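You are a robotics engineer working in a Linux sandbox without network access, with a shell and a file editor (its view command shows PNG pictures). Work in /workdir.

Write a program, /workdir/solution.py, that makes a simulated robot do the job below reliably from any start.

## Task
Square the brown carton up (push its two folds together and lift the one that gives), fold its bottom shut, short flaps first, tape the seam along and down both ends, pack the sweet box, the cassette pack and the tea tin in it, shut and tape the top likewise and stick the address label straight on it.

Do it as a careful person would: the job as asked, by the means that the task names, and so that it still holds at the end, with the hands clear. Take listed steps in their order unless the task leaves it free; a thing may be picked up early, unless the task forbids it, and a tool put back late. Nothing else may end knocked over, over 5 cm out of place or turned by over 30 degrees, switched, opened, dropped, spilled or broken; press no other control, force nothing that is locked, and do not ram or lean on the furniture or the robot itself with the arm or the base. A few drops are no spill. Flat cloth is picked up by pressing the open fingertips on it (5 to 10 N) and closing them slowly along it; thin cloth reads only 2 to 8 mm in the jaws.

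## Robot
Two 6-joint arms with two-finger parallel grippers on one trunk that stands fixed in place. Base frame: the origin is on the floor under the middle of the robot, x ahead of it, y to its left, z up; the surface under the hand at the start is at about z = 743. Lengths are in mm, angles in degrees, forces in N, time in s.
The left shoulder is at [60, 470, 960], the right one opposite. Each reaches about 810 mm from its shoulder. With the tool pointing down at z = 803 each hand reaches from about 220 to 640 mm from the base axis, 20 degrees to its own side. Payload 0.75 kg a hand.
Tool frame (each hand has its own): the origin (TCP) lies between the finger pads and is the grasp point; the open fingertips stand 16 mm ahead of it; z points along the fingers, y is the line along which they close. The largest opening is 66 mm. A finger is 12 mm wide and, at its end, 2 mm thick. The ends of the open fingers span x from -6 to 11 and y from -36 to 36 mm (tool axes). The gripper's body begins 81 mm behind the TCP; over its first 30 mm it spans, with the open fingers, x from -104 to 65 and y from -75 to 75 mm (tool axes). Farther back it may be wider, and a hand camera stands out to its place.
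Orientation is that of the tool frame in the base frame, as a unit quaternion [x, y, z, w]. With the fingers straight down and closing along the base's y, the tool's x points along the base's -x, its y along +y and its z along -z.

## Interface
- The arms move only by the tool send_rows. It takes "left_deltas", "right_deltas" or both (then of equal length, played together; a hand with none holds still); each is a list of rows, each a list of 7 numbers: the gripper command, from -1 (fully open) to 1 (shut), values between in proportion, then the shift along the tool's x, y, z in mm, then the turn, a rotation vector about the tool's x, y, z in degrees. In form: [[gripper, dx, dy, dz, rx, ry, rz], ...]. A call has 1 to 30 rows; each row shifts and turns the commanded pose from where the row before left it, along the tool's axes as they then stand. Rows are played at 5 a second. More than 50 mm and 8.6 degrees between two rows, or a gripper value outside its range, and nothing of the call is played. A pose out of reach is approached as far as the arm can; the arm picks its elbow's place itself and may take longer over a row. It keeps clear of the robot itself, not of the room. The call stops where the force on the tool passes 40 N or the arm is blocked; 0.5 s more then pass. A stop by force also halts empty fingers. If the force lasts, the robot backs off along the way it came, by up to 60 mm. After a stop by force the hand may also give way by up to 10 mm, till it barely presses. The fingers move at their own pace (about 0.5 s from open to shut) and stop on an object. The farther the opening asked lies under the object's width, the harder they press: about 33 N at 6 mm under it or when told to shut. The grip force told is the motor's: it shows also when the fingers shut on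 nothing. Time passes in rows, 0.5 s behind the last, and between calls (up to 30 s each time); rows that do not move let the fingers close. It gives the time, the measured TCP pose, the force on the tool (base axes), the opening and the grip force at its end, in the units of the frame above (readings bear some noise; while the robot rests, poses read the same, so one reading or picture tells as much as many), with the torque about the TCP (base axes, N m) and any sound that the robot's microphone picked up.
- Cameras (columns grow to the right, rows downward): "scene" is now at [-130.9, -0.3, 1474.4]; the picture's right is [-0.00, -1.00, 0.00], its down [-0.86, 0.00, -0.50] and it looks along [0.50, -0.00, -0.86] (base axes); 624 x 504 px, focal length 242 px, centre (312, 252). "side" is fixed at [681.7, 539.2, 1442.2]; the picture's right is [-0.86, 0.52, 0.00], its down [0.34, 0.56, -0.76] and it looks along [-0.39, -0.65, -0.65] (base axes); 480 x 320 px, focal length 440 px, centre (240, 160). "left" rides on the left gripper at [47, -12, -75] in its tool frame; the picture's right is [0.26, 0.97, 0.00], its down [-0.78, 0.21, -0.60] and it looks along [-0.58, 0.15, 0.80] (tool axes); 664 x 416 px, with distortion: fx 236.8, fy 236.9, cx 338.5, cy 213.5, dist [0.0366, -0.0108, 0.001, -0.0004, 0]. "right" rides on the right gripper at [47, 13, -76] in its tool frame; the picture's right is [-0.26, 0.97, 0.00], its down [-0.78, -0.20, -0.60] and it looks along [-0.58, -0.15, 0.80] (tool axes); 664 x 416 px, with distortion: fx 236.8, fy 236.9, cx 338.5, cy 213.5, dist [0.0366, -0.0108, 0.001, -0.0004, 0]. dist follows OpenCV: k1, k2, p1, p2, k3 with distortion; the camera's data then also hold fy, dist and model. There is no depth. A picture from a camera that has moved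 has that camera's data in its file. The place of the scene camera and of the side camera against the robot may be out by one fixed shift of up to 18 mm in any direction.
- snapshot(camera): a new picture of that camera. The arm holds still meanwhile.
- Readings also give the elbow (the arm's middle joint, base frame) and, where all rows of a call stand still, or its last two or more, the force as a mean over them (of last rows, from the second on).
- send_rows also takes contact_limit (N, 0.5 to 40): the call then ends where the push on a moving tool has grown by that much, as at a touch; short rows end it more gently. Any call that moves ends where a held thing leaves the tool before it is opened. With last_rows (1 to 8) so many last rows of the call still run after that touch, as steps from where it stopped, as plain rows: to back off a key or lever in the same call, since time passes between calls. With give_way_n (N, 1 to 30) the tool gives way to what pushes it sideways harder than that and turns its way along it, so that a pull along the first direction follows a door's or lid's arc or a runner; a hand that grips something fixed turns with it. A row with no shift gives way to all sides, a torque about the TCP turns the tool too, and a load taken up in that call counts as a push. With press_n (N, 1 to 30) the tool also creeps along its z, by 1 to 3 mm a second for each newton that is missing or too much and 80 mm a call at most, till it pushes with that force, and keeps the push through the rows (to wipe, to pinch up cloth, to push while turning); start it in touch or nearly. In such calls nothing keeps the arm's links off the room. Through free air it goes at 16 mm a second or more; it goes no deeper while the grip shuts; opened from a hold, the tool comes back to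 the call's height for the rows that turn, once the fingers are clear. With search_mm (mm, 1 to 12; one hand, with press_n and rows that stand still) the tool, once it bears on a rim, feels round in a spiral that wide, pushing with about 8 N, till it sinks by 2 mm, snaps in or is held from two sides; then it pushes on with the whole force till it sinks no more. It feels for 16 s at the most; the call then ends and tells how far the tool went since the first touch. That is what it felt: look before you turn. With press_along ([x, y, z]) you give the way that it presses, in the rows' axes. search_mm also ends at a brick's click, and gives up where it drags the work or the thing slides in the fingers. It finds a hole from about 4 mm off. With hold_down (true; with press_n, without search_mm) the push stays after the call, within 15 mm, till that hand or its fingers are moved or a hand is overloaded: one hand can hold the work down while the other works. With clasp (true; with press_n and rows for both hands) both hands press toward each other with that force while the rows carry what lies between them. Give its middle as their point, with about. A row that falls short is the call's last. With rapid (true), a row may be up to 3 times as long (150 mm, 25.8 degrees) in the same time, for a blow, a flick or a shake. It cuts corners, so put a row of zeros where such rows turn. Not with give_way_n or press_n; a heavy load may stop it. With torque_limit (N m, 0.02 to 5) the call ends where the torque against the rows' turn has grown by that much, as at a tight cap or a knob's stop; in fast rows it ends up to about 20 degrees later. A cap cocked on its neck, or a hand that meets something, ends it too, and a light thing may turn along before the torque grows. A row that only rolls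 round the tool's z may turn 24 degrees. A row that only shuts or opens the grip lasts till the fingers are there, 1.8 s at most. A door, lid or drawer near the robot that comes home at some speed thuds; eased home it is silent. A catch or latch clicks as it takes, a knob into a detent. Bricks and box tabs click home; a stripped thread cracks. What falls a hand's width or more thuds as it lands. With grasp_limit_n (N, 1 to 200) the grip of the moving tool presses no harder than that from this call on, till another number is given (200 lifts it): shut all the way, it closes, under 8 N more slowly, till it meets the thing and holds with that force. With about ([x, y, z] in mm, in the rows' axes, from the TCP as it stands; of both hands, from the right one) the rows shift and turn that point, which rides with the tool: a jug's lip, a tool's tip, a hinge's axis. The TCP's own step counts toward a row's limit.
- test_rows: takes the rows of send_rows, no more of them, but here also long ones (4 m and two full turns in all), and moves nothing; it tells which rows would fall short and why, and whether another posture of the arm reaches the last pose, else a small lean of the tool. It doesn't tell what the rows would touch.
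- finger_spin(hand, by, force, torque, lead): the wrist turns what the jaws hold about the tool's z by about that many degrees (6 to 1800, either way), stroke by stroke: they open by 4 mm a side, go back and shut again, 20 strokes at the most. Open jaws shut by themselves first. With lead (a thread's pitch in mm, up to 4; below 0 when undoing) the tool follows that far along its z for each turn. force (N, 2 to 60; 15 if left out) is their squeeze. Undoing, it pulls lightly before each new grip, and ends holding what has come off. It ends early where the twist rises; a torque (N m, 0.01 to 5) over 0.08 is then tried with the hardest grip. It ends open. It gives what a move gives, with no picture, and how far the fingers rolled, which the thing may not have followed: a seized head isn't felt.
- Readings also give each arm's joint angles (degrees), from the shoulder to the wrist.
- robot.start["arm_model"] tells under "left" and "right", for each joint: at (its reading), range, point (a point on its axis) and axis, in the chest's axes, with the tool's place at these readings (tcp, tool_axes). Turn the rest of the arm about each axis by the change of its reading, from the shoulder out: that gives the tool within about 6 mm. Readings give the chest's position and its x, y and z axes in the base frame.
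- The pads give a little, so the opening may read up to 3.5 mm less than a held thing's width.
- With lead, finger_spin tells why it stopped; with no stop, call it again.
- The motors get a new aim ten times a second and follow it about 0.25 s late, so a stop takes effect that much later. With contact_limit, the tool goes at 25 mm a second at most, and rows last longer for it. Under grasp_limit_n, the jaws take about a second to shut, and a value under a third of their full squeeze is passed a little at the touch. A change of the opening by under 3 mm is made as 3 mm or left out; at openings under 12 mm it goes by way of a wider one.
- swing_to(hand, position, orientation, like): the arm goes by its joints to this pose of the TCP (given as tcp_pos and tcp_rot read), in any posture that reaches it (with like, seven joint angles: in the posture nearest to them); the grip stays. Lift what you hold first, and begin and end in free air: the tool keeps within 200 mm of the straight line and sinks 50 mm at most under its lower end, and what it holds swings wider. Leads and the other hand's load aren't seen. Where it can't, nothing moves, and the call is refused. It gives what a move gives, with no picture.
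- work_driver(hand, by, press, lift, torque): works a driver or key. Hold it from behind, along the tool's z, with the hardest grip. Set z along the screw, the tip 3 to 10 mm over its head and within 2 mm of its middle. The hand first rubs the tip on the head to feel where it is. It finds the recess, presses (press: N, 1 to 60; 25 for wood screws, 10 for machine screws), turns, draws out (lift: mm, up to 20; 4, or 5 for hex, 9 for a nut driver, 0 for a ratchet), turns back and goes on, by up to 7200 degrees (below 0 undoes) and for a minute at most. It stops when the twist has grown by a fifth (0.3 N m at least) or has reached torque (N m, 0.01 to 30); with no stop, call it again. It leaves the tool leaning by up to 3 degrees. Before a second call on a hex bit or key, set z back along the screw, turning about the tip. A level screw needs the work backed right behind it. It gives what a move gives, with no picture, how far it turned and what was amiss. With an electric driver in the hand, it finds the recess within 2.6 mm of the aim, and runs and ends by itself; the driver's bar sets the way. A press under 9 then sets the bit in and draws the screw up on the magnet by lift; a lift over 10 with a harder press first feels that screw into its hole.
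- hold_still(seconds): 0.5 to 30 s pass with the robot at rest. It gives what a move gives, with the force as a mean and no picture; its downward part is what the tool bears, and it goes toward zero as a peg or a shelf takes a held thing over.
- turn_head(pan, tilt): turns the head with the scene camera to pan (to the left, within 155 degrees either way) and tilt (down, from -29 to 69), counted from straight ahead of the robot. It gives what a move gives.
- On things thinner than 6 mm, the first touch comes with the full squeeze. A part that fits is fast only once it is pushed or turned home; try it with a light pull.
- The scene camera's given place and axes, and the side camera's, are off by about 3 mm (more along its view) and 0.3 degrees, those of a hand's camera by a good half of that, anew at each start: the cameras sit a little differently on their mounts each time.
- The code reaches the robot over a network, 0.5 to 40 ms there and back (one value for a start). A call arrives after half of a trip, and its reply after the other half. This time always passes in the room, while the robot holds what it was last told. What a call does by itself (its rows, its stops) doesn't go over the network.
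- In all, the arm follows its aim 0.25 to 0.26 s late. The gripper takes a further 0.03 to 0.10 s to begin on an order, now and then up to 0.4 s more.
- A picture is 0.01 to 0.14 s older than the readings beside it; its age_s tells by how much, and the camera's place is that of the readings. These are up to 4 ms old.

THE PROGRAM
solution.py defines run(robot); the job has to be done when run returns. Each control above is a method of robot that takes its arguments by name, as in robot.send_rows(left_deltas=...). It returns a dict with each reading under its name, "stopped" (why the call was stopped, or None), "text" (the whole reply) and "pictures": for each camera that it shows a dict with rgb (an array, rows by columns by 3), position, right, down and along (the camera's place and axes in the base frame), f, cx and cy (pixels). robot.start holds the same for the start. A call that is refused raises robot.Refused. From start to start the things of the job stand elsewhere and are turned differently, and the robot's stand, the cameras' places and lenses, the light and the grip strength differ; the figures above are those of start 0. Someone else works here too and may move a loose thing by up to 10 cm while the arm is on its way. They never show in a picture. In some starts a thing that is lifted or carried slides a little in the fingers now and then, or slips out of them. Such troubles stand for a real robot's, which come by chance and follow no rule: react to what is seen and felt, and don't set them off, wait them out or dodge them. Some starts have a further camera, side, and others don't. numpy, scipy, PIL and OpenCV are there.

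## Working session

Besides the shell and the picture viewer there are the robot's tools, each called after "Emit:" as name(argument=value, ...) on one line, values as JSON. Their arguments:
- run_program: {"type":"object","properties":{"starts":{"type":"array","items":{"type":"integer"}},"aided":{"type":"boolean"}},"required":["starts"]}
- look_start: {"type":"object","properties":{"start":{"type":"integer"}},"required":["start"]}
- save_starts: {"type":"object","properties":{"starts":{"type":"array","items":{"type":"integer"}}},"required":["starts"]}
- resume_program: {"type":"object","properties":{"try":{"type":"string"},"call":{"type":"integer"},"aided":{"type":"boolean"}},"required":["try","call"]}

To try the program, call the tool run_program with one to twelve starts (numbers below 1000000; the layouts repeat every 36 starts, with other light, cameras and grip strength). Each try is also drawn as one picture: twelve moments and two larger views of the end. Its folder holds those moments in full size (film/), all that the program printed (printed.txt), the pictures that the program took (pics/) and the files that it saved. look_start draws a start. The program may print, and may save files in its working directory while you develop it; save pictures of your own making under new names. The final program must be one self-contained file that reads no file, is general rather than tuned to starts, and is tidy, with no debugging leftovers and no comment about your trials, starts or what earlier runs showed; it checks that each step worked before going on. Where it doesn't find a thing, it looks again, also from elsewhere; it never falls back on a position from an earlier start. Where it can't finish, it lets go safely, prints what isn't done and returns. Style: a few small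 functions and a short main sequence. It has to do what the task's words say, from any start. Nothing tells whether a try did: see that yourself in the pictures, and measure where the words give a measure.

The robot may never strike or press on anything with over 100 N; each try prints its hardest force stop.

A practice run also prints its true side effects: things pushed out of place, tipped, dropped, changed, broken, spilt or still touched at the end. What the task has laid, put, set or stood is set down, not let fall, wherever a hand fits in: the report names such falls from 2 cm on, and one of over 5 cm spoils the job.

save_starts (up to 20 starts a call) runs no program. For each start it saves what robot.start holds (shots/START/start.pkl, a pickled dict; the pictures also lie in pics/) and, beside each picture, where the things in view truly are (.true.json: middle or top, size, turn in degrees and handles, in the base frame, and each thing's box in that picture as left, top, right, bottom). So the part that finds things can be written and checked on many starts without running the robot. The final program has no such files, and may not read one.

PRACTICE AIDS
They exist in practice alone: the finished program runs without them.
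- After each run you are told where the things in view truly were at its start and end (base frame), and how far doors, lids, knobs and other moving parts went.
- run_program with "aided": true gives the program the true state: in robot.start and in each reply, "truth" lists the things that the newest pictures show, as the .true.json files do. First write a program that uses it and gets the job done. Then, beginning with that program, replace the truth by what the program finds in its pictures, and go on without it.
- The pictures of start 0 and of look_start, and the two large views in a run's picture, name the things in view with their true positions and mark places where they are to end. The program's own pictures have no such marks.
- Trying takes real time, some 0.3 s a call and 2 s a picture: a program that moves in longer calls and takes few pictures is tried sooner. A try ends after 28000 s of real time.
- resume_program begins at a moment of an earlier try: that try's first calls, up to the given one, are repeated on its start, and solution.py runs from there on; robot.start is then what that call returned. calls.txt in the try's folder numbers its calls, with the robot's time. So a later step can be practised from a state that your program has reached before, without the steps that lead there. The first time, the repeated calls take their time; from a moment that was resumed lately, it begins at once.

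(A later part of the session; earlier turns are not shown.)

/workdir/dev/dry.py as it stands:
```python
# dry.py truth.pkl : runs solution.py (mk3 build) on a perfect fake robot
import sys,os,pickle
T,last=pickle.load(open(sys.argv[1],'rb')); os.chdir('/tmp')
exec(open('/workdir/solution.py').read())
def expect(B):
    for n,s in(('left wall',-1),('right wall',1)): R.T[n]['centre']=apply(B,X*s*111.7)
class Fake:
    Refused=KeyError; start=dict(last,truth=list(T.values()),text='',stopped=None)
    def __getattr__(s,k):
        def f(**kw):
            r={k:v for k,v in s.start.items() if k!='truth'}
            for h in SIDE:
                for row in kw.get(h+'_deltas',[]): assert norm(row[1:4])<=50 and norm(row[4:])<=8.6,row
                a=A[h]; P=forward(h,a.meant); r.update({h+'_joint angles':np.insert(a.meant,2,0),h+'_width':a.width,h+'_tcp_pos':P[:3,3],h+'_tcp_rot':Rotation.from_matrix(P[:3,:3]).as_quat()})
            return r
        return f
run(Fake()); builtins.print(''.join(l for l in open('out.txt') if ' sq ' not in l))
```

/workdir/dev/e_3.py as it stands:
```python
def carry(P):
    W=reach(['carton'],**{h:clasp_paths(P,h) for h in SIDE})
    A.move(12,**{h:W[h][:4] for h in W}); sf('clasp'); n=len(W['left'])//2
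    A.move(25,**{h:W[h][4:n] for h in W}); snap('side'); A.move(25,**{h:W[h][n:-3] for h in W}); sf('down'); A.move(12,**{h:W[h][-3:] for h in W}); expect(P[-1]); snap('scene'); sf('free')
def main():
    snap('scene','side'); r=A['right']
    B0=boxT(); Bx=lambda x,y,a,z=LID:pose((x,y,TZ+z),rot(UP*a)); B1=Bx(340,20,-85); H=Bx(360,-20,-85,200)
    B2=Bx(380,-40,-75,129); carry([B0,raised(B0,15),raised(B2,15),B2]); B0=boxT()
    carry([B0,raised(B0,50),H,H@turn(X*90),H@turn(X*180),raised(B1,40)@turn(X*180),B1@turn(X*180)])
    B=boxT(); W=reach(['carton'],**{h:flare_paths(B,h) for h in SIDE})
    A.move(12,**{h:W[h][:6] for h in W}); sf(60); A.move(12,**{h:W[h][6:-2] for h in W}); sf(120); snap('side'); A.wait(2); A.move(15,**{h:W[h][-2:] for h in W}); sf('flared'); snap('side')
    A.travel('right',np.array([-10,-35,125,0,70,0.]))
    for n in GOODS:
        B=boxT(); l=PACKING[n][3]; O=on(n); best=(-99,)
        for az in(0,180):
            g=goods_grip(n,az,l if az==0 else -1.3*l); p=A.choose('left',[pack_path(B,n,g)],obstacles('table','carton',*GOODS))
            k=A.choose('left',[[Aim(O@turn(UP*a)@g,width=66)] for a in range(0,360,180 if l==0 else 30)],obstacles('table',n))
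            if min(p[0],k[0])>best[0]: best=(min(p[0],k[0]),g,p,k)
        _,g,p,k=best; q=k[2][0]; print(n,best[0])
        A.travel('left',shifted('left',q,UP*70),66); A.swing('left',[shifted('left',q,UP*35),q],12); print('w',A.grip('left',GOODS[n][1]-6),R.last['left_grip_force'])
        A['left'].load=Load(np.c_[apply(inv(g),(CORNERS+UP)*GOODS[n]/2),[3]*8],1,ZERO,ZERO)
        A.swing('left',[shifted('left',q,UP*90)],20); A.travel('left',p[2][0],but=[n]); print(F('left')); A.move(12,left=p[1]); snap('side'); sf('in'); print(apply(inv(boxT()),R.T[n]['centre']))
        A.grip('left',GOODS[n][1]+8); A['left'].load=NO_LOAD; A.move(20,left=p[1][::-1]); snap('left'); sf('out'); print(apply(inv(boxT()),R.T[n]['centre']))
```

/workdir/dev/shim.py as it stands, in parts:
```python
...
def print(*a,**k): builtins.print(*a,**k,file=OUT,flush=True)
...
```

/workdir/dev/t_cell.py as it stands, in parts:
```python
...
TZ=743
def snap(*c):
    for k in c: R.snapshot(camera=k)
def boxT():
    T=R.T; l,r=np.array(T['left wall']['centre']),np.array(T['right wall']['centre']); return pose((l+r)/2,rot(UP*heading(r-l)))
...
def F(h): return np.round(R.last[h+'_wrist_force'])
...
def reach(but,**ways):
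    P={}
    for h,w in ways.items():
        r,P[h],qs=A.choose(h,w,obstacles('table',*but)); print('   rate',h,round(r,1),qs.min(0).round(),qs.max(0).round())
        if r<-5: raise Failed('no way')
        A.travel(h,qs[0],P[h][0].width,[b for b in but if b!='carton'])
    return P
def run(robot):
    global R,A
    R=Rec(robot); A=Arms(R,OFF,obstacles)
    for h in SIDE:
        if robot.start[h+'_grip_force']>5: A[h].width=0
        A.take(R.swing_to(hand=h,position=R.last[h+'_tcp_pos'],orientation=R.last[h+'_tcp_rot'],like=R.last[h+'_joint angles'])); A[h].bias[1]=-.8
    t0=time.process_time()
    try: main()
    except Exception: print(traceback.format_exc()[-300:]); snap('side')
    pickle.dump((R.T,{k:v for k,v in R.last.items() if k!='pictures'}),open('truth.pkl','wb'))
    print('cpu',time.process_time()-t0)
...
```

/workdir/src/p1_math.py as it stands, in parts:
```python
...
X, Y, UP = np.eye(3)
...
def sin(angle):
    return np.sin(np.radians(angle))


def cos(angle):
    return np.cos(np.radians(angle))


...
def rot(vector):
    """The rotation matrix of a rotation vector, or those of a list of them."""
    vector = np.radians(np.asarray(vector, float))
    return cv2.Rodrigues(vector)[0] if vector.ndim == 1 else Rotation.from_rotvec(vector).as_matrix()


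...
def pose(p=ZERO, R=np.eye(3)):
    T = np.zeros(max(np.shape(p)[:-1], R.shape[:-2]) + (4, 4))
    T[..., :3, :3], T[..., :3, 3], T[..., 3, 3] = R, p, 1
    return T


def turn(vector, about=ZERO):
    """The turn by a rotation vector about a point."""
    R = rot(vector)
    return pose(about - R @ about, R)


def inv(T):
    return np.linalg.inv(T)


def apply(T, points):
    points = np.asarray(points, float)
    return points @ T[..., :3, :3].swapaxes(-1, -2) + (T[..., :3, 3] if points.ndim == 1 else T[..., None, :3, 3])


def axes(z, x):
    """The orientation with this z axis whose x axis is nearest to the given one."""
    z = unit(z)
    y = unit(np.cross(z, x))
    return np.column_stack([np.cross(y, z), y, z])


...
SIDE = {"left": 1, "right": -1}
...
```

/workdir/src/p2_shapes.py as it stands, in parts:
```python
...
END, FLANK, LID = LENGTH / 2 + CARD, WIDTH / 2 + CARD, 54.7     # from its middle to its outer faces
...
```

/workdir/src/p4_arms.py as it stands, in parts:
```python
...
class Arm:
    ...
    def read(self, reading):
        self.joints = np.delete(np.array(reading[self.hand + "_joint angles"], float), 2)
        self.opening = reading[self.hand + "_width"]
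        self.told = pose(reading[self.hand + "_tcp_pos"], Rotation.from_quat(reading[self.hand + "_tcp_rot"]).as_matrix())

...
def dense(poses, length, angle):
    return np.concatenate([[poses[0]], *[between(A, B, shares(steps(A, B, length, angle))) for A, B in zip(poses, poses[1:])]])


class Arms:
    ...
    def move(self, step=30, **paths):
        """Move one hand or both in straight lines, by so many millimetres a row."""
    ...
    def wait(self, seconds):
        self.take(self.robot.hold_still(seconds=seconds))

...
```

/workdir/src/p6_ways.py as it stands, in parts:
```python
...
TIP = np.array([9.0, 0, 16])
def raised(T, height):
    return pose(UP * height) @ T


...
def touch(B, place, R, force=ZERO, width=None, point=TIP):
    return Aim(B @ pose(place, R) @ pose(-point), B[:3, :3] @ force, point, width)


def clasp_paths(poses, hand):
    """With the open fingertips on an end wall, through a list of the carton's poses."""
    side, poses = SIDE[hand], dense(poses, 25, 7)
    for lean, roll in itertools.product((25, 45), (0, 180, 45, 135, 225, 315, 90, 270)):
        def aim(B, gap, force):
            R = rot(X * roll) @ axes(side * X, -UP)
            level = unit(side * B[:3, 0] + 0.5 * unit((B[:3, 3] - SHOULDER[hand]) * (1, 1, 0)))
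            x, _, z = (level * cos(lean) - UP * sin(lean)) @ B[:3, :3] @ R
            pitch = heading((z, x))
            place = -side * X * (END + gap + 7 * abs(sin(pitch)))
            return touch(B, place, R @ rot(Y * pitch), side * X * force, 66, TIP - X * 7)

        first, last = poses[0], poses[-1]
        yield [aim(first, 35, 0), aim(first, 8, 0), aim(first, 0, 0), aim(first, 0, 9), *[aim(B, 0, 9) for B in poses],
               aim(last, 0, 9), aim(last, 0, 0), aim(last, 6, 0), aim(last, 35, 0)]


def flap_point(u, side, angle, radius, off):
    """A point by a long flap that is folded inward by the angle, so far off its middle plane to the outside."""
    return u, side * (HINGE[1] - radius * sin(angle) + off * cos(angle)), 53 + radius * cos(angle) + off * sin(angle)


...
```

Emit:
resume_program(try="054_start11", call=155, aided=true)

```text
start 11: the program ran to its end; ended at 316 s after 33 calls; force stops 0; side effects: carton left is still touched; picture: runs/057_start11/film.png
truly, at the start (base frame, mm): brown carton middle [380.0, 9.0, 745.0], turned -91.0 degrees; sweet box middle [442.0, 231.0, 761.0], turned -141.0 degrees; brown carton inside top [333.0, 9.0, 821.0], turned -91.0 degrees; cassette pack middle [306.0, 297.0, 778.0], turned -71.0 degrees; tea tin middle [585.0, 190.0, 778.0], turned 13.0 degrees; address label middle [552.0, 307.0, 818.0], turned -89.0 degrees; brown carton front bottom flap middle [289.0, 10.0, 745.0], turned to 0.0 degrees (shut 90.0, open 0.0); label feeder middle [590.0, 308.0, 780.0], turned -89.0 degrees; brown carton left bottom flap middle [293.0, 45.0, 751.0], turned to 0.0 degrees (shut 90.0, open 0.0); brown carton back bottom flap middle [287.0, -140.0, 754.0], turned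 to 0.0 degrees (shut 90.0, open 0.0); brown carton left wall middle [381.0, 44.0, 751.0], turned to 2.0 degrees (shut 90.0, open 0.0); brown carton back wall middle [378.0, -141.0, 754.0], turned to 178.0 degrees (shut 90.0, open 0.0); brown carton left top flap middle [468.0, 43.0, 751.0], turned to 0.0 degrees (shut 90.0, open 0.0); brown carton front top flap middle [472.0, 8.0, 745.0], turned to 0.0 degrees (shut 90.0, open 0.0); brown carton back top flap middle [470.0, -142.0, 754.0], turned to 0.0 degrees (shut 90.0, open 0.0)
truly, at the end (base frame, mm): brown carton middle [317.0, -57.0, 872.0], turned -73.0 degrees; sweet box middle [440.0, 418.0, 761.0], turned -180.0 degrees; brown carton inside top [391.0, -34.0, 919.0], turned -73.0 degrees; cassette pack middle [304.0, 401.0, 778.0], turned -90.0 degrees; tea tin middle [585.0, 190.0, 778.0], turned 13.0 degrees; address label middle [552.0, 307.0, 818.0], turned -89.0 degrees; brown carton left wall middle [359.0, 70.0, 872.0], turned to 87.4 degrees (shut 90.0, open 0.0); brown carton right wall middle [425.0, -144.0, 872.0], turned to 87.4 degrees (shut 90.0, open 0.0); brown carton left bottom flap middle [368.0, 33.0, 921.0], turned to 90.0 degrees (shut 90.0, open 0.0); brown carton right bottom flap middle [415.0, -107.0, 921.0], turned to 90.0 degrees (shut 90.0, open 0.0); brown carton left top flap middle [359.0, 70.0, 784.0], turned to -0.0 degrees (shut 90.0, open 0.0); brown carton right top flap middle [425.0, -144.0, 784.0], turned to -0.0 degrees (shut 90.0, open 0.0); brown carton front bottom flap middle [354.0, -45.0, 925.0], turned to 90.2 degrees (shut 90.0, open 0.0); brown carton back bottom flap middle [429.0, -29.0, 925.0], turned to 90.3 degrees (shut 90.0, open 0.0); brown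 carton back wall middle [466.0, -17.0, 872.0], turned to 92.6 degrees (shut 90.0, open 0.0); brown carton front top flap middle [318.0, -56.0, 781.0], turned to 0.5 degrees (shut 90.0, open 0.0)
truly, parts that move: brown carton front bottom flap turns from 90 (shut) to 0 (open) degrees: 0 at the start, 0 to 90.3 on the way, 90.2 at the end; brown carton left bottom flap turns from 90 (shut) to 0 (open) degrees: 0 at the start, 0 to 90.1 on the way, 90 at the end; brown carton back bottom flap turns from 90 (shut) to 0 (open) degrees: 0 at the start, 0 to 90.3 on the way, 90.3 at the end; brown carton left wall turns from 90 (shut) to 0 (open) degrees: 2 at the start, 2 to 87.4 on the way, 87.4 at the end; brown carton back wall turns from 90 (shut) to 0 (open) degrees: 178 at the start, 92.6 to 178 on the way, 92.6 at the end; brown carton left top flap turns from 90 (shut) to 0 (open) degrees: 0 at the start, 0 to 0 on the way, -0 at the end; brown carton front top flap turns from 90 (shut) to 0 (open) degrees: 0 at the start, 0 to 0.5 on the way, 0.5 at the end; brown carton back top flap turns from 90 (shut) to 0 (open) degrees: 0 at the start, 0 to 0 on the way, 0 at the end
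```

```bash
cd /workdir; SKIP='scene' ./last 3 0.6 6
```

```text
runs/057_start11 188 316.3 s send_rows
 rate left 5.4 [37 16 111 -53 -49 -47] [86 28 134 79 -32 30]
 rate right 10.8 [15 16 70 -121 -79 -17] [26 46 129 -70 -41 9]
2 [1 0 0] 0 90 [-118 35 -0 -118 -33 -1] [118 -26 -29 118 23 19] [-3 4 2] [5 4 -3] [0.9 -0 -0.4] [-0.6 0.5 -0.5]
3 [2 -3 0] 2 90 [-115 41 0 -118 -26 -0] [114 -27 -30 116 22 17] [-11 3 1] [11 1 -2] [0.9 -0 -0.4] [-0.6 0.6 -0.5]
4 [2 -3 0] 2 90 [-115 41 0 -118 -26 -0] [114 -27 -30 116 22 17] [-10 2 2] [12 2 -3] [0.9 -0 -0.4] [-0.6 0.6 -0.5]
5 [0 -3 -15] 2 90 [-114 42 11 -117 -26 10] [114 -26 -15 116 23 32] [-9 2 -4] [8 -0 -2] [0.9 -0 -0.4] [-0.6 0.6 -0.5]
6 [0 3 -15] 3 90 [-115 35 13 -117 -33 12] [113 -32 -14 115 16 34] [-5 -3 -3] [13 4 -2] [0.9 -0 -0.4] [-0.6 0.5 -0.5]
7 [0 9 -15] 3 90 [-114 29 14 -117 -39 14] [113 -39 -13 115 9 35] [-4 -3 -3] [11 4 -1] [0.9 -0 -0.4] [-0.7 0.5 -0.5]
8 [1 14 -15] 2 90 [-115 25 13 -118 -43 13] [114 -43 -12 115 5 36] [-1 -1 -4] [10 5 -2] [0.9 -0 -0.4] [-0.7 0.5 -0.5]
9 [1 20 -15] 3 90 [-115 20 15 -118 -48 15] [113 -49 -11 115 -1 37] [-2 0 -4] [9 3 -3] [0.9 -0 -0.4] [-0.7 0.5 -0.5]
10 [1 24 -15] 3 90 [-115 14 16 -118 -54 16] [113 -54 -10 115 -6 38] [-2 0 -4] [7 5 -2] [0.9 -0 -0.4] [-0.7 0.5 -0.5]
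11 [-0 21 -15] 2 90 [-115 16 16 -118 -52 16] [114 -50 -8 116 -2 40] [-11 -2 2] [7 4 -2] [0.9 -0 -0.4] [-0.7 0.5 -0.5]
12 [-0 13 -15] 2 90 [-115 23 16 -118 -45 16] [114 -42 -7 115 6 41] [-10 -3 2] [6 3 -3] [0.9 -0 -0.4] [-0.7 0.5 -0.5]
13 [0 12 0] 2 90 [-115 25 2 -118 -43 1] [113 -40 -21 115 7 27] [-8 1 2] [7 2 2] [0.9 -0 -0.4] [-0.7 0.5 -0.5]
14 [0 12 0] 2 90 [-115 26 2 -118 -42 2] [113 -41 -22 115 7 27] [-8 0 1] [9 1 3] [0.9 -0 -0.4] [-0.7 0.5 -0.5]
15 [0 12 0] 2 90 [-115 26 2 -118 -42 1] [114 -41 -23 116 7 25] [1 1 2] [-0 -1 1] [0.9 -0 -0.4] [-0.7 0.5 -0.5]
cpu 0.5203776
(1194, 498)
```

View /workdir/v/a.png

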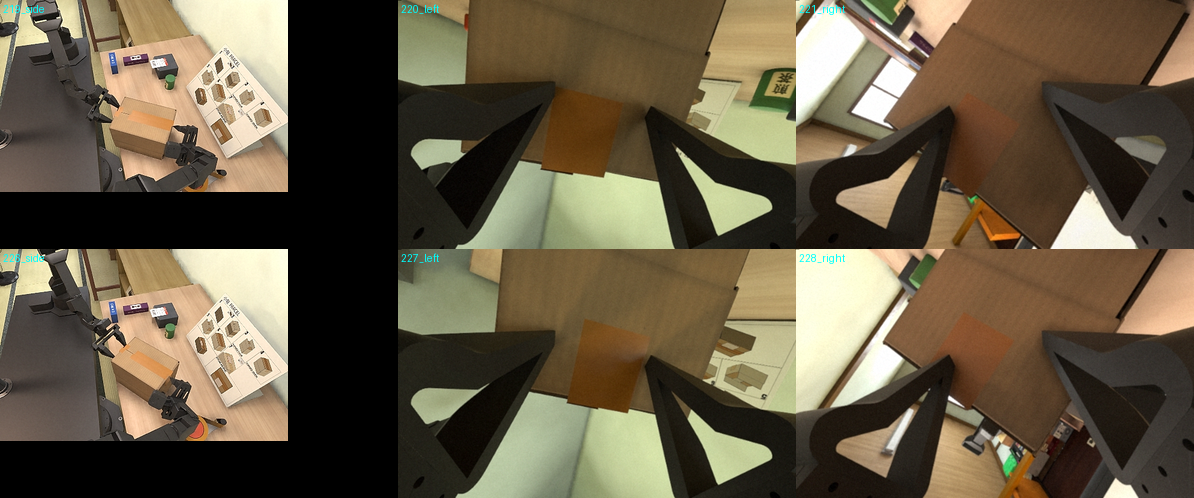

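```bash
cd /workdir; cat > dev/e_4.py <<'E'
def main():
    snap('scene','side')
    def log(t):
        B=boxT(); print(t,B[:3,3].round(),R.T['brown carton']['tilt'],*[apply(inv(B)@A[h].tool,[(2,A[h].width/2+1,16),(2,-A[h].width/2-1,16)]).round().ravel() for h in SIDE],*[(F(h)@B[:3,:3]).round() for h in SIDE])
    B=boxT(); A.move(15,**{h:[pose(-SIDE[h]*B[:3,0]*40)@A[h].aim] for h in SIDE})
    for pitch,w,fs in((25,66,(9,16,24)),(0,66,(9,16)),(25,0,(9,16))):
        B=boxT()
        def aim(h,gap,f,z=0): s=SIDE[h]; return touch(raised(B,z),-s*X*(END+gap+7*sin(pitch)),axes(s*X,-UP)@rot(Y*pitch),s*X*f,w,TIP-X*7)
        reach(['carton'],**{h:[[aim(h,30,0),aim(h,20,0)]] for h in SIDE})
        for f in fs:
            A.move(10,**{h:[aim(h,0,0),aim(h,0,f),aim(h,0,f)] for h in SIDE}); log((pitch,w,f))
            A.move(15,**{h:[aim(h,0,f,35)] for h in SIDE}); log('up'); A.wait(3); print(boxT()[2,3])
            A.move(15,**{h:[aim(h,0,f),aim(h,0,0),aim(h,15,0)] for h in SIDE})
E
./mk3 dev/e_4.py; timeout 200 python3 dev/dry.py runs/057_start11/truth.pkl | tail -1
```

```text
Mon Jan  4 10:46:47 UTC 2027
```

Emit:
resume_program(try="057_start11", call=188, aided=true)

```text
start 11: the program ran to its end; ended at 394 s after 45 calls; force stops 0; side effects: none; picture: runs/058_start11/film.png
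truly, at the start (base frame, mm): brown carton middle [380.0, 9.0, 745.0], turned -91.0 degrees; sweet box middle [442.0, 231.0, 761.0], turned -141.0 degrees; brown carton inside top [333.0, 9.0, 821.0], turned -91.0 degrees; cassette pack middle [306.0, 297.0, 778.0], turned -71.0 degrees; tea tin middle [585.0, 190.0, 778.0], turned 13.0 degrees; address label middle [552.0, 307.0, 818.0], turned -89.0 degrees; brown carton front bottom flap middle [289.0, 10.0, 745.0], turned to 0.0 degrees (shut 90.0, open 0.0); label feeder middle [590.0, 308.0, 780.0], turned -89.0 degrees; brown carton left bottom flap middle [293.0, 45.0, 751.0], turned to 0.0 degrees (shut 90.0, open 0.0); brown carton back bottom flap middle [287.0, -140.0, 754.0], turned to 0.0 degrees (shut 90.0, open 0.0); brown carton left wall middle [381.0, 44.0, 751.0], turned to 2.0 degrees (shut 90.0, open 0.0); brown carton back wall middle [378.0, -141.0, 754.0], turned to 178.0 degrees (shut 90.0, open 0.0); brown carton left top flap middle [468.0, 43.0, 751.0], turned to 0.0 degrees (shut 90.0, open 0.0); brown carton front top flap middle [472.0, 8.0, 745.0], turned to 0.0 degrees (shut 90.0, open 0.0); brown carton back top flap middle [470.0, -142.0, 754.0], turned to 0.0 degrees (shut 90.0, open 0.0)
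truly, at the end (base frame, mm): brown carton middle [318.0, -68.0, 872.0], turned -66.0 degrees; sweet box middle [440.0, 418.0, 761.0], turned -180.0 degrees; brown carton inside top [388.0, -36.0, 919.0], turned -66.0 degrees; cassette pack middle [304.0, 401.0, 778.0], turned -90.0 degrees; tea tin middle [585.0, 190.0, 778.0], turned 13.0 degrees; address label middle [552.0, 307.0, 818.0], turned -89.0 degrees; brown carton left wall middle [344.0, 63.0, 872.0], turned to 87.4 degrees (shut 90.0, open 0.0); brown carton right wall middle [436.0, -141.0, 872.0], turned to 87.4 degrees (shut 90.0, open 0.0); brown carton left bottom flap middle [358.0, 27.0, 921.0], turned to 89.9 degrees (shut 90.0, open 0.0); brown carton right bottom flap middle [421.0, -106.0, 921.0], turned to 89.9 degrees (shut 90.0, open 0.0); brown carton left top flap middle [344.0, 63.0, 784.0], turned to 0.0 degrees (shut 90.0, open 0.0); brown carton right top flap middle [435.0, -141.0, 784.0], turned to -0.0 degrees (shut 90.0, open 0.0); brown carton back bottom flap middle [426.0, -27.0, 925.0], turned to 90.2 degrees (shut 90.0, open 0.0); brown carton front bottom flap middle [353.0, -52.0, 925.0], turned to 90.1 degrees (shut 90.0, open 0.0); brown carton back wall middle [461.0, -11.0, 872.0], turned to 92.6 degrees (shut 90.0, open 0.0); brown carton back top flap middle [460.0, -11.0, 781.0], turned to 1.1 degrees (shut 90.0, open 0.0)
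truly, parts that move: brown carton front bottom flap turns from 90 (shut) to 0 (open) degrees: 0 at the start, 0 to 90.3 on the way, 90.1 at the end; brown carton left bottom flap turns from 90 (shut) to 0 (open) degrees: 0 at the start, 0 to 90.1 on the way, 89.9 at the end; brown carton back bottom flap turns from 90 (shut) to 0 (open) degrees: 0 at the start, 0 to 90.3 on the way, 90.2 at the end; brown carton left wall turns from 90 (shut) to 0 (open) degrees: 2 at the start, 2 to 87.5 on the way, 87.4 at the end; brown carton back wall turns from 90 (shut) to 0 (open) degrees: 178 at the start, 92.5 to 178 on the way, 92.6 at the end; brown carton left top flap turns from 90 (shut) to 0 (open) degrees: 0 at the start, 0 to 0 on the way, 0 at the end; brown carton front top flap turns from 90 (shut) to 0 (open) degrees: 0 at the start, 0 to 0.5 on the way, 0.5 at the end; brown carton back top flap turns from 90 (shut) to 0 (open) degrees: 0 at the start, 0 to 1.1 on the way, 1.1 at the end
```

```bash
cd /workdir; SKIP='scene' ./last 3 0.6 6 | grep -v rate
```

```text
runs/058_start11 233 393.8 s send_rows
(25, 66, 9) [389 -38 872] 90 [-114 42 -2 -117 -26 -1] [112 -40 -6 116 28 -8] [-14 -1 2] [10 3 -1]
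up [389 -38 872] 90 [-113 41 30 -117 -27 31] [113 -39 32 116 29 31] [-11 -0 -4] [10 -2 -3]
872.0
(25, 66, 16) [390 -38 872] 90 [-113 43 -1 -116 -25 -1] [112 -41 -3 116 27 -4] [-19 -0 1] [14 -2 1]
up [390 -38 872] 90 [-114 42 31 -117 -26 31] [111 -39 31 115 29 30] [-17 -0 -5] [15 -1 -4]
872.0
(25, 66, 24) [390 -38 872] 90 [-114 42 -0 -117 -26 -0] [112 -39 -2 115 29 -2] [-32 -2 2] [27 -0 1]
up [390 -38 872] 90 [-114 42 30 -117 -26 30] [112 -38 30 115 30 30] [-28 0 -4] [26 -2 -3]
872.0
(0, 66, 9) [390 -40 872] 90 [-113 34 -1 -116 -34 -1] [111 -35 -3 114 33 -4] [-13 -2 2] [9 5 -4]
up [390 -40 905] 90 [-113 34 -2 -116 -34 -2] [111 -36 -3 114 32 -3] [-6 0 -5] [9 7 -5]
905.0
(0, 66, 16) [392 -40 872] 90 [-113 36 -1 -116 -32 -0] [110 -39 -1 113 29 -2] [-20 -2 4] [17 6 -3]
up [392 -40 904] 90 [-113 35 -0 -115 -33 0] [110 -38 -1 113 30 -1] [-14 1 -6] [18 6 -6]
903.5
(25, 0, 9) [390 -38 872] 90 [-115 4 2 -115 2 2] [114 -5 -1 114 -3 -1] [-12 -0 2] [8 4 -3]
up [391 -38 872] 90 [-116 1 33 -116 -1 33] [114 -5 33 114 -3 33] [-10 1 -4] [9 -0 -3]
872.0
(25, 0, 16) [390 -39 872] 90 [-115 7 2 -115 5 2] [114 -6 -1 114 -4 -1] [-19 -0 0] [15 5 -2]
up [390 -39 872] 90 [-115 6 35 -116 4 35] [113 -7 34 113 -5 34] [-15 1 -4] [15 -1 -3]
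872.0
cpu 0.38843765
(864, 192)
```

```bash
cd /workdir; cat > dev/e_4.py <<'E'
def main():
    snap('scene','side')
    for pitch,tilt,w in((-40,0,66),(-25,0,66),(-12,0,66),(8,0,66),(15,0,66),(40,0,66),(0,0,0),(0,12,0),(0,25,0),(0,45,0),(0,67,0),(0,20,40)):
        B=boxT()
        def aim(h,gap,f,z=0):
            s=SIDE[h]; Q=axes(s*X,-UP)@rot(Y*pitch) if not tilt else axes(s*X*cos(tilt)-UP*sin(tilt),-Y)
            return touch(raised(B,z),-s*X*(END+gap+1+w/2*sin(tilt)),Q,s*X*f,w,TIP-X*7)
        try: reach(['carton'],**{h:[[aim(h,30,0),aim(h,20,0)]] for h in SIDE})
        except Failed: print('skip',pitch,tilt); continue
        A.move(10,**{h:[aim(h,0,0),aim(h,0,10),aim(h,0,10),aim(h,0,10,30)] for h in SIDE}); print(pitch,tilt,w,boxT()[2,3]-872,*[apply(inv(boxT())@A[h].tool,[(2,A[h].width/2+1,16),(2,-A[h].width/2-1,16)])[:,0] for h in SIDE])
        A.move(15,**{h:[aim(h,0,10),aim(h,0,0),aim(h,30,0)] for h in SIDE})
E
./mk3 dev/e_4.py; timeout 200 python3 dev/dry.py runs/058_start11/truth.pkl | grep -v rate | cut -c1-30 | tr '\n' ';'
```

```text
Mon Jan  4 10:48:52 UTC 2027
skip -40 0;skip -25 0;skip -12 0;8 0 66 0.0 [-114.5 -114.5] [11;15 0 66 0.0 [-114.5 -114.5] [1;40 0 66 0.0 [-114.5 -114.5] [1;0 0 0 0.0 [-114.5 -114.5] [114;0 12 0 0.0 [-114.7 -114.3] [11;0 25 0 0.0 [-114.9 -114.1] [11;0 45 0 0.0 [-115.2 -113.8] [11;0 67 0 0.0 [-115.4 -113.6] [11;0 20 40 0.0 [-128.5 -114.2] [1;cpu 1.1678431599999999;;
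```

Emit:
resume_program(try="057_start11", call=188, aided=true)

```text
start 11: the program ran to its end; ended at 436 s after 59 calls; force stops 0; side effects: none; picture: runs/059_start11/film.png
truly, at the start (base frame, mm): brown carton middle [380.0, 9.0, 745.0], turned -91.0 degrees; sweet box middle [442.0, 231.0, 761.0], turned -141.0 degrees; brown carton inside top [333.0, 9.0, 821.0], turned -91.0 degrees; cassette pack middle [306.0, 297.0, 778.0], turned -71.0 degrees; tea tin middle [585.0, 190.0, 778.0], turned 13.0 degrees; address label middle [552.0, 307.0, 818.0], turned -89.0 degrees; brown carton front bottom flap middle [289.0, 10.0, 745.0], turned to 0.0 degrees (shut 90.0, open 0.0); label feeder middle [590.0, 308.0, 780.0], turned -89.0 degrees; brown carton left bottom flap middle [293.0, 45.0, 751.0], turned to 0.0 degrees (shut 90.0, open 0.0); brown carton back bottom flap middle [287.0, -140.0, 754.0], turned to 0.0 degrees (shut 90.0, open 0.0); brown carton left wall middle [381.0, 44.0, 751.0], turned to 2.0 degrees (shut 90.0, open 0.0); brown carton back wall middle [378.0, -141.0, 754.0], turned to 178.0 degrees (shut 90.0, open 0.0); brown carton left top flap middle [468.0, 43.0, 751.0], turned to 0.0 degrees (shut 90.0, open 0.0); brown carton front top flap middle [472.0, 8.0, 745.0], turned to 0.0 degrees (shut 90.0, open 0.0); brown carton back top flap middle [470.0, -142.0, 754.0], turned to 0.0 degrees (shut 90.0, open 0.0)
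truly, at the end (base frame, mm): brown carton middle [327.0, -87.0, 872.0], turned -58.0 degrees; sweet box middle [440.0, 418.0, 761.0], turned -180.0 degrees; brown carton inside top [392.0, -46.0, 919.0], turned -58.0 degrees; cassette pack middle [304.0, 401.0, 778.0], turned -90.0 degrees; tea tin middle [585.0, 190.0, 778.0], turned 13.0 degrees; address label middle [552.0, 307.0, 818.0], turned -89.0 degrees; brown carton right wall middle [452.0, -144.0, 872.0], turned to 87.5 degrees (shut 90.0, open 0.0); brown carton left wall middle [335.0, 46.0, 872.0], turned to 87.5 degrees (shut 90.0, open 0.0); brown carton left bottom flap middle [354.0, 13.0, 921.0], turned to 89.9 degrees (shut 90.0, open 0.0); brown carton right bottom flap middle [434.0, -111.0, 921.0], turned to 89.9 degrees (shut 90.0, open 0.0); brown carton right top flap middle [452.0, -144.0, 784.0], turned to 0.0 degrees (shut 90.0, open 0.0); brown carton left top flap middle [335.0, 46.0, 784.0], turned to -0.0 degrees (shut 90.0, open 0.0); brown carton back bottom flap middle [428.0, -31.0, 925.0], turned to 90.2 degrees (shut 90.0, open 0.0); brown carton front bottom flap middle [359.0, -66.0, 925.0], turned to 90.2 degrees (shut 90.0, open 0.0); brown carton back wall middle [461.0, -11.0, 872.0], turned to 92.5 degrees (shut 90.0, open 0.0); red tape gun middle [510.0, -353.0, 772.0], turned 29.0 degrees
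truly, parts that move: brown carton front bottom flap turns from 90 (shut) to 0 (open) degrees: 0 at the start, 0 to 90.2 on the way, 90.2 at the end; brown carton left bottom flap turns from 90 (shut) to 0 (open) degrees: 0 at the start, 0 to 90 on the way, 89.9 at the end; brown carton back bottom flap turns from 90 (shut) to 0 (open) degrees: 0 at the start, 0 to 90.3 on the way, 90.2 at the end; brown carton left wall turns from 90 (shut) to 0 (open) degrees: 2 at the start, 2 to 87.5 on the way, 87.5 at the end; brown carton back wall turns from 90 (shut) to 0 (open) degrees: 178 at the start, 92.5 to 178 on the way, 92.5 at the end; brown carton left top flap turns from 90 (shut) to 0 (open) degrees: 0 at the start, 0 to 0 on the way, -0 at the end; brown carton front top flap turns from 90 (shut) to 0 (open) degrees: 0 at the start, 0 to 0.7 on the way, 0.3 at the end; brown carton back top flap turns from 90 (shut) to 0 (open) degrees: 0 at the start, 0 to 0.8 on the way, 0.8 at the end
```

```bash
cd /workdir; SKIP='scene' ./last 3 0.6 6 | grep -v rate
```

```text
runs/059_start11 247 435.9 s send_rows
skip -40 0
skip -25 0
-12 0 66 23.5 [-114.3 -116.8] [112.2 114.8]
8 0 66 28.0 [-113.3 -116.1] [111.1 113.9]
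15 0 66 28.0 [-113.4 -116.5] [111.3 114.2]
40 0 66 0.0 [-114.4 -117.5] [113.1 115.9]
0 0 0 26.5 [-113.4 -113.5] [112.5 112.6]
0 12 0 27.5 [-114.3 -113.9] [111.7 112.1]
0 25 0 0.0 [-114.6 -113.8] [110.8 111.7]
0 45 0 26.5 [-115.6 -114.1] [111.2 112.6]
0 67 0 27.0 [-116.5 -114.7] [111.7 113.5]
0 20 40 0.0 [-128.2 -113.6] [111.4 125.5]
cpu 1.45989842
(864, 192)
```

```bash
cd /workdir; python3 - <<'E'
s=open('src/p6_ways.py').read()
a=s.index("def clasp_paths"); b=s.index("def flap_point")
s=s[:a]+'''def clasp(poses, side, height, width, attitude):
    """Press on an end wall of the carton through a list of its poses; attitude(B) is the hand's, in the carton's axes."""
    def aim(B, gap, force):
        return touch(B, (-side * (END + gap), 0, height), attitude(B), side * X * force, width, TIP - X * 7)

    first, last = poses[0], poses[-1]
    return [aim(first, 35, 0), aim(first, 8, 0), aim(first, 0, 0), aim(first, 0, 11), *[aim(B, 0, 11) for B in dense(poses, 25, 7)],
            aim(last, 0, 11), aim(last, 0, 0), aim(last, 6, 0), aim(last, 35, 0)]


def roll_paths(poses, hand):
    """Carry the carton between the open fingertips, which only grip when they stand nearly square on it."""
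    for roll in (0, 180, 90, 270):
        R = rot(X * roll) @ axes(SIDE[hand] * X, -UP)
        yield clasp(poses, SIDE[hand], -10, 66, lambda B: R @ rot(Y * -10 * (B[2, :3] @ R[:, 0])))


def slide_paths(poses, hand):
    """Slide the standing carton between the backs of the shut fingers."""
    side = SIDE[hand]
    for sway, way in itertools.product((15, 35, -10), (1, -1)):
        yield clasp(poses, side, 20, 0, lambda B: rot(X * sway) @ axes((side * sin(39), 0, -cos(39)), -way * Y))


'''+s[b:]
open('src/p6_ways.py','w').write(s)
s=open('dev/e_3.py').read()
s=s.replace("def carry(P):","def carry(P,paths=slide_paths):").replace("clasp_paths(P,h)","paths(P,h)")
a=s.index("    B0=boxT()"); b=s.index("    B=boxT(); W=reach")
s=s[:a]+'''    Bx=lambda x,y,a,z=LID:pose((x,y,TZ+z),rot(UP*a))
    carry([boxT(),Bx(350,10,-85,129)]); B0=boxT(); H=raised(B0,60)
    carry([B0,H,H@turn(X*90),H@turn(X*180),raised(B0,LID-130)@turn(X*180)],roll_paths)
'''+s[b:]
open('dev/e_3.py','w').write(s)
s=open('dev/t_cell.py').read()
s=s.replace("    for h in SIDE:\n        if robot","    R.T.setdefault('red tape gun',dict(centre=[502,-340,772],yaw=28,size=[307,125,58]))\n    for h in SIDE:\n        if robot")
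open('dev/t_cell.py','w').write(s)
E
./mk3 dev/e_3.py; timeout 200 python3 dev/dry.py /tmp/truth.pkl | tr -s ' ' | grep -v '^\[\|^w'
```

```text
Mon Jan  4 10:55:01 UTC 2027
 rate left 9.6 [ 39. 1. 117. -36. 9. -17.] [ 58. 12. 131. 64. 21. 109.]
 rate right 11.4 [ 21. 9. 96. 49. 28. -35.] [ 40. 25. 121. 60. 58. -16.]
 rate left -9.4 [ 21. 15. 128. -71. -78. -175.] [ 29. 43. 136. -55. -65. 26.]
Traceback (most recent call last):
 File "<string>", line 633, in run
 File "<string>", line 646, in main
 File "<string>", line 639, in carry
 File "<string>", line 622, in reach
Failed: no way

cpu 0.16926734
```

```bash
cd /workdir; sed -i 's/H@turn(X\*90)/H@turn(X*-90)/' dev/e_3.py; ./mk3 dev/e_3.py; timeout 200 python3 dev/dry.py /tmp/truth.pkl | tr -s ' ' | grep -v '^\[\|^w'
```

```text
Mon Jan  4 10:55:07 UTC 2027
 rate left 11.4 [ 39. 1. 126. 59. 18. -17.] [ 43. 5. 131. 64. 21. -9.]
 rate right 11.4 [ 35. 9. 117. 57. 28. -23.] [ 40. 12. 121. 60. 31. -16.]
 rate left -7.6 [ 21. 14. 128. -69. -79. -167.] [ 30. 42. 138. -54. -64. 30.]
Traceback (most recent call last):
 File "<string>", line 633, in run
 File "<string>", line 646, in main
 File "<string>", line 639, in carry
 File "<string>", line 622, in reach
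Failed: no way

cpu 0.11309227999999999
```

```bash
cd /workdir; sed -i 's/for roll in (0, 180, 90, 270):/for roll in (180, 160, 200, 90, 70, 110, 270, 250, 290):/' src/p6_ways.py; sed -i 's/Bx(350,10,-85,129)/Bx(380,-60,-85,129)/; s/^    B=boxT(); W=reach/    carry([boxT(),Bx(350,20,-85)])\n    B=boxT(); W=reach/' dev/e_3.py; ./mk3 dev/e_3.py; timeout 200 python3 dev/dry.py /tmp/truth.pkl | tr -s ' ' | grep -v '^\[\|^w'
```

```text
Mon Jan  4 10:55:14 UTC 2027
 rate left 11.4 [ 39. 1. 110. 42. 18. -17.] [ 48. 16. 131. 64. 21. 11.]
 rate right 11.4 [ 22. 8. 117. 57. 28. -32.] [ 40. 12. 123. 60. 39. -16.]
 rate left 7.9 [ 29. 21. 112. -67. -73. -138.] [ 38. 47. 125. -48. -57. 56.]
 rate right -11.4 [ 8. 22. 117. -91. -86. -176.] [ 14. 45. 124. -80. -76. 17.]
Traceback (most recent call last):
 File "<string>", line 633, in run
 File "<string>", line 646, in main
 File "<string>", line 639, in carry
 File "<string>", line 622, in reach
Failed: no way

cpu 0.19701795999999994
```

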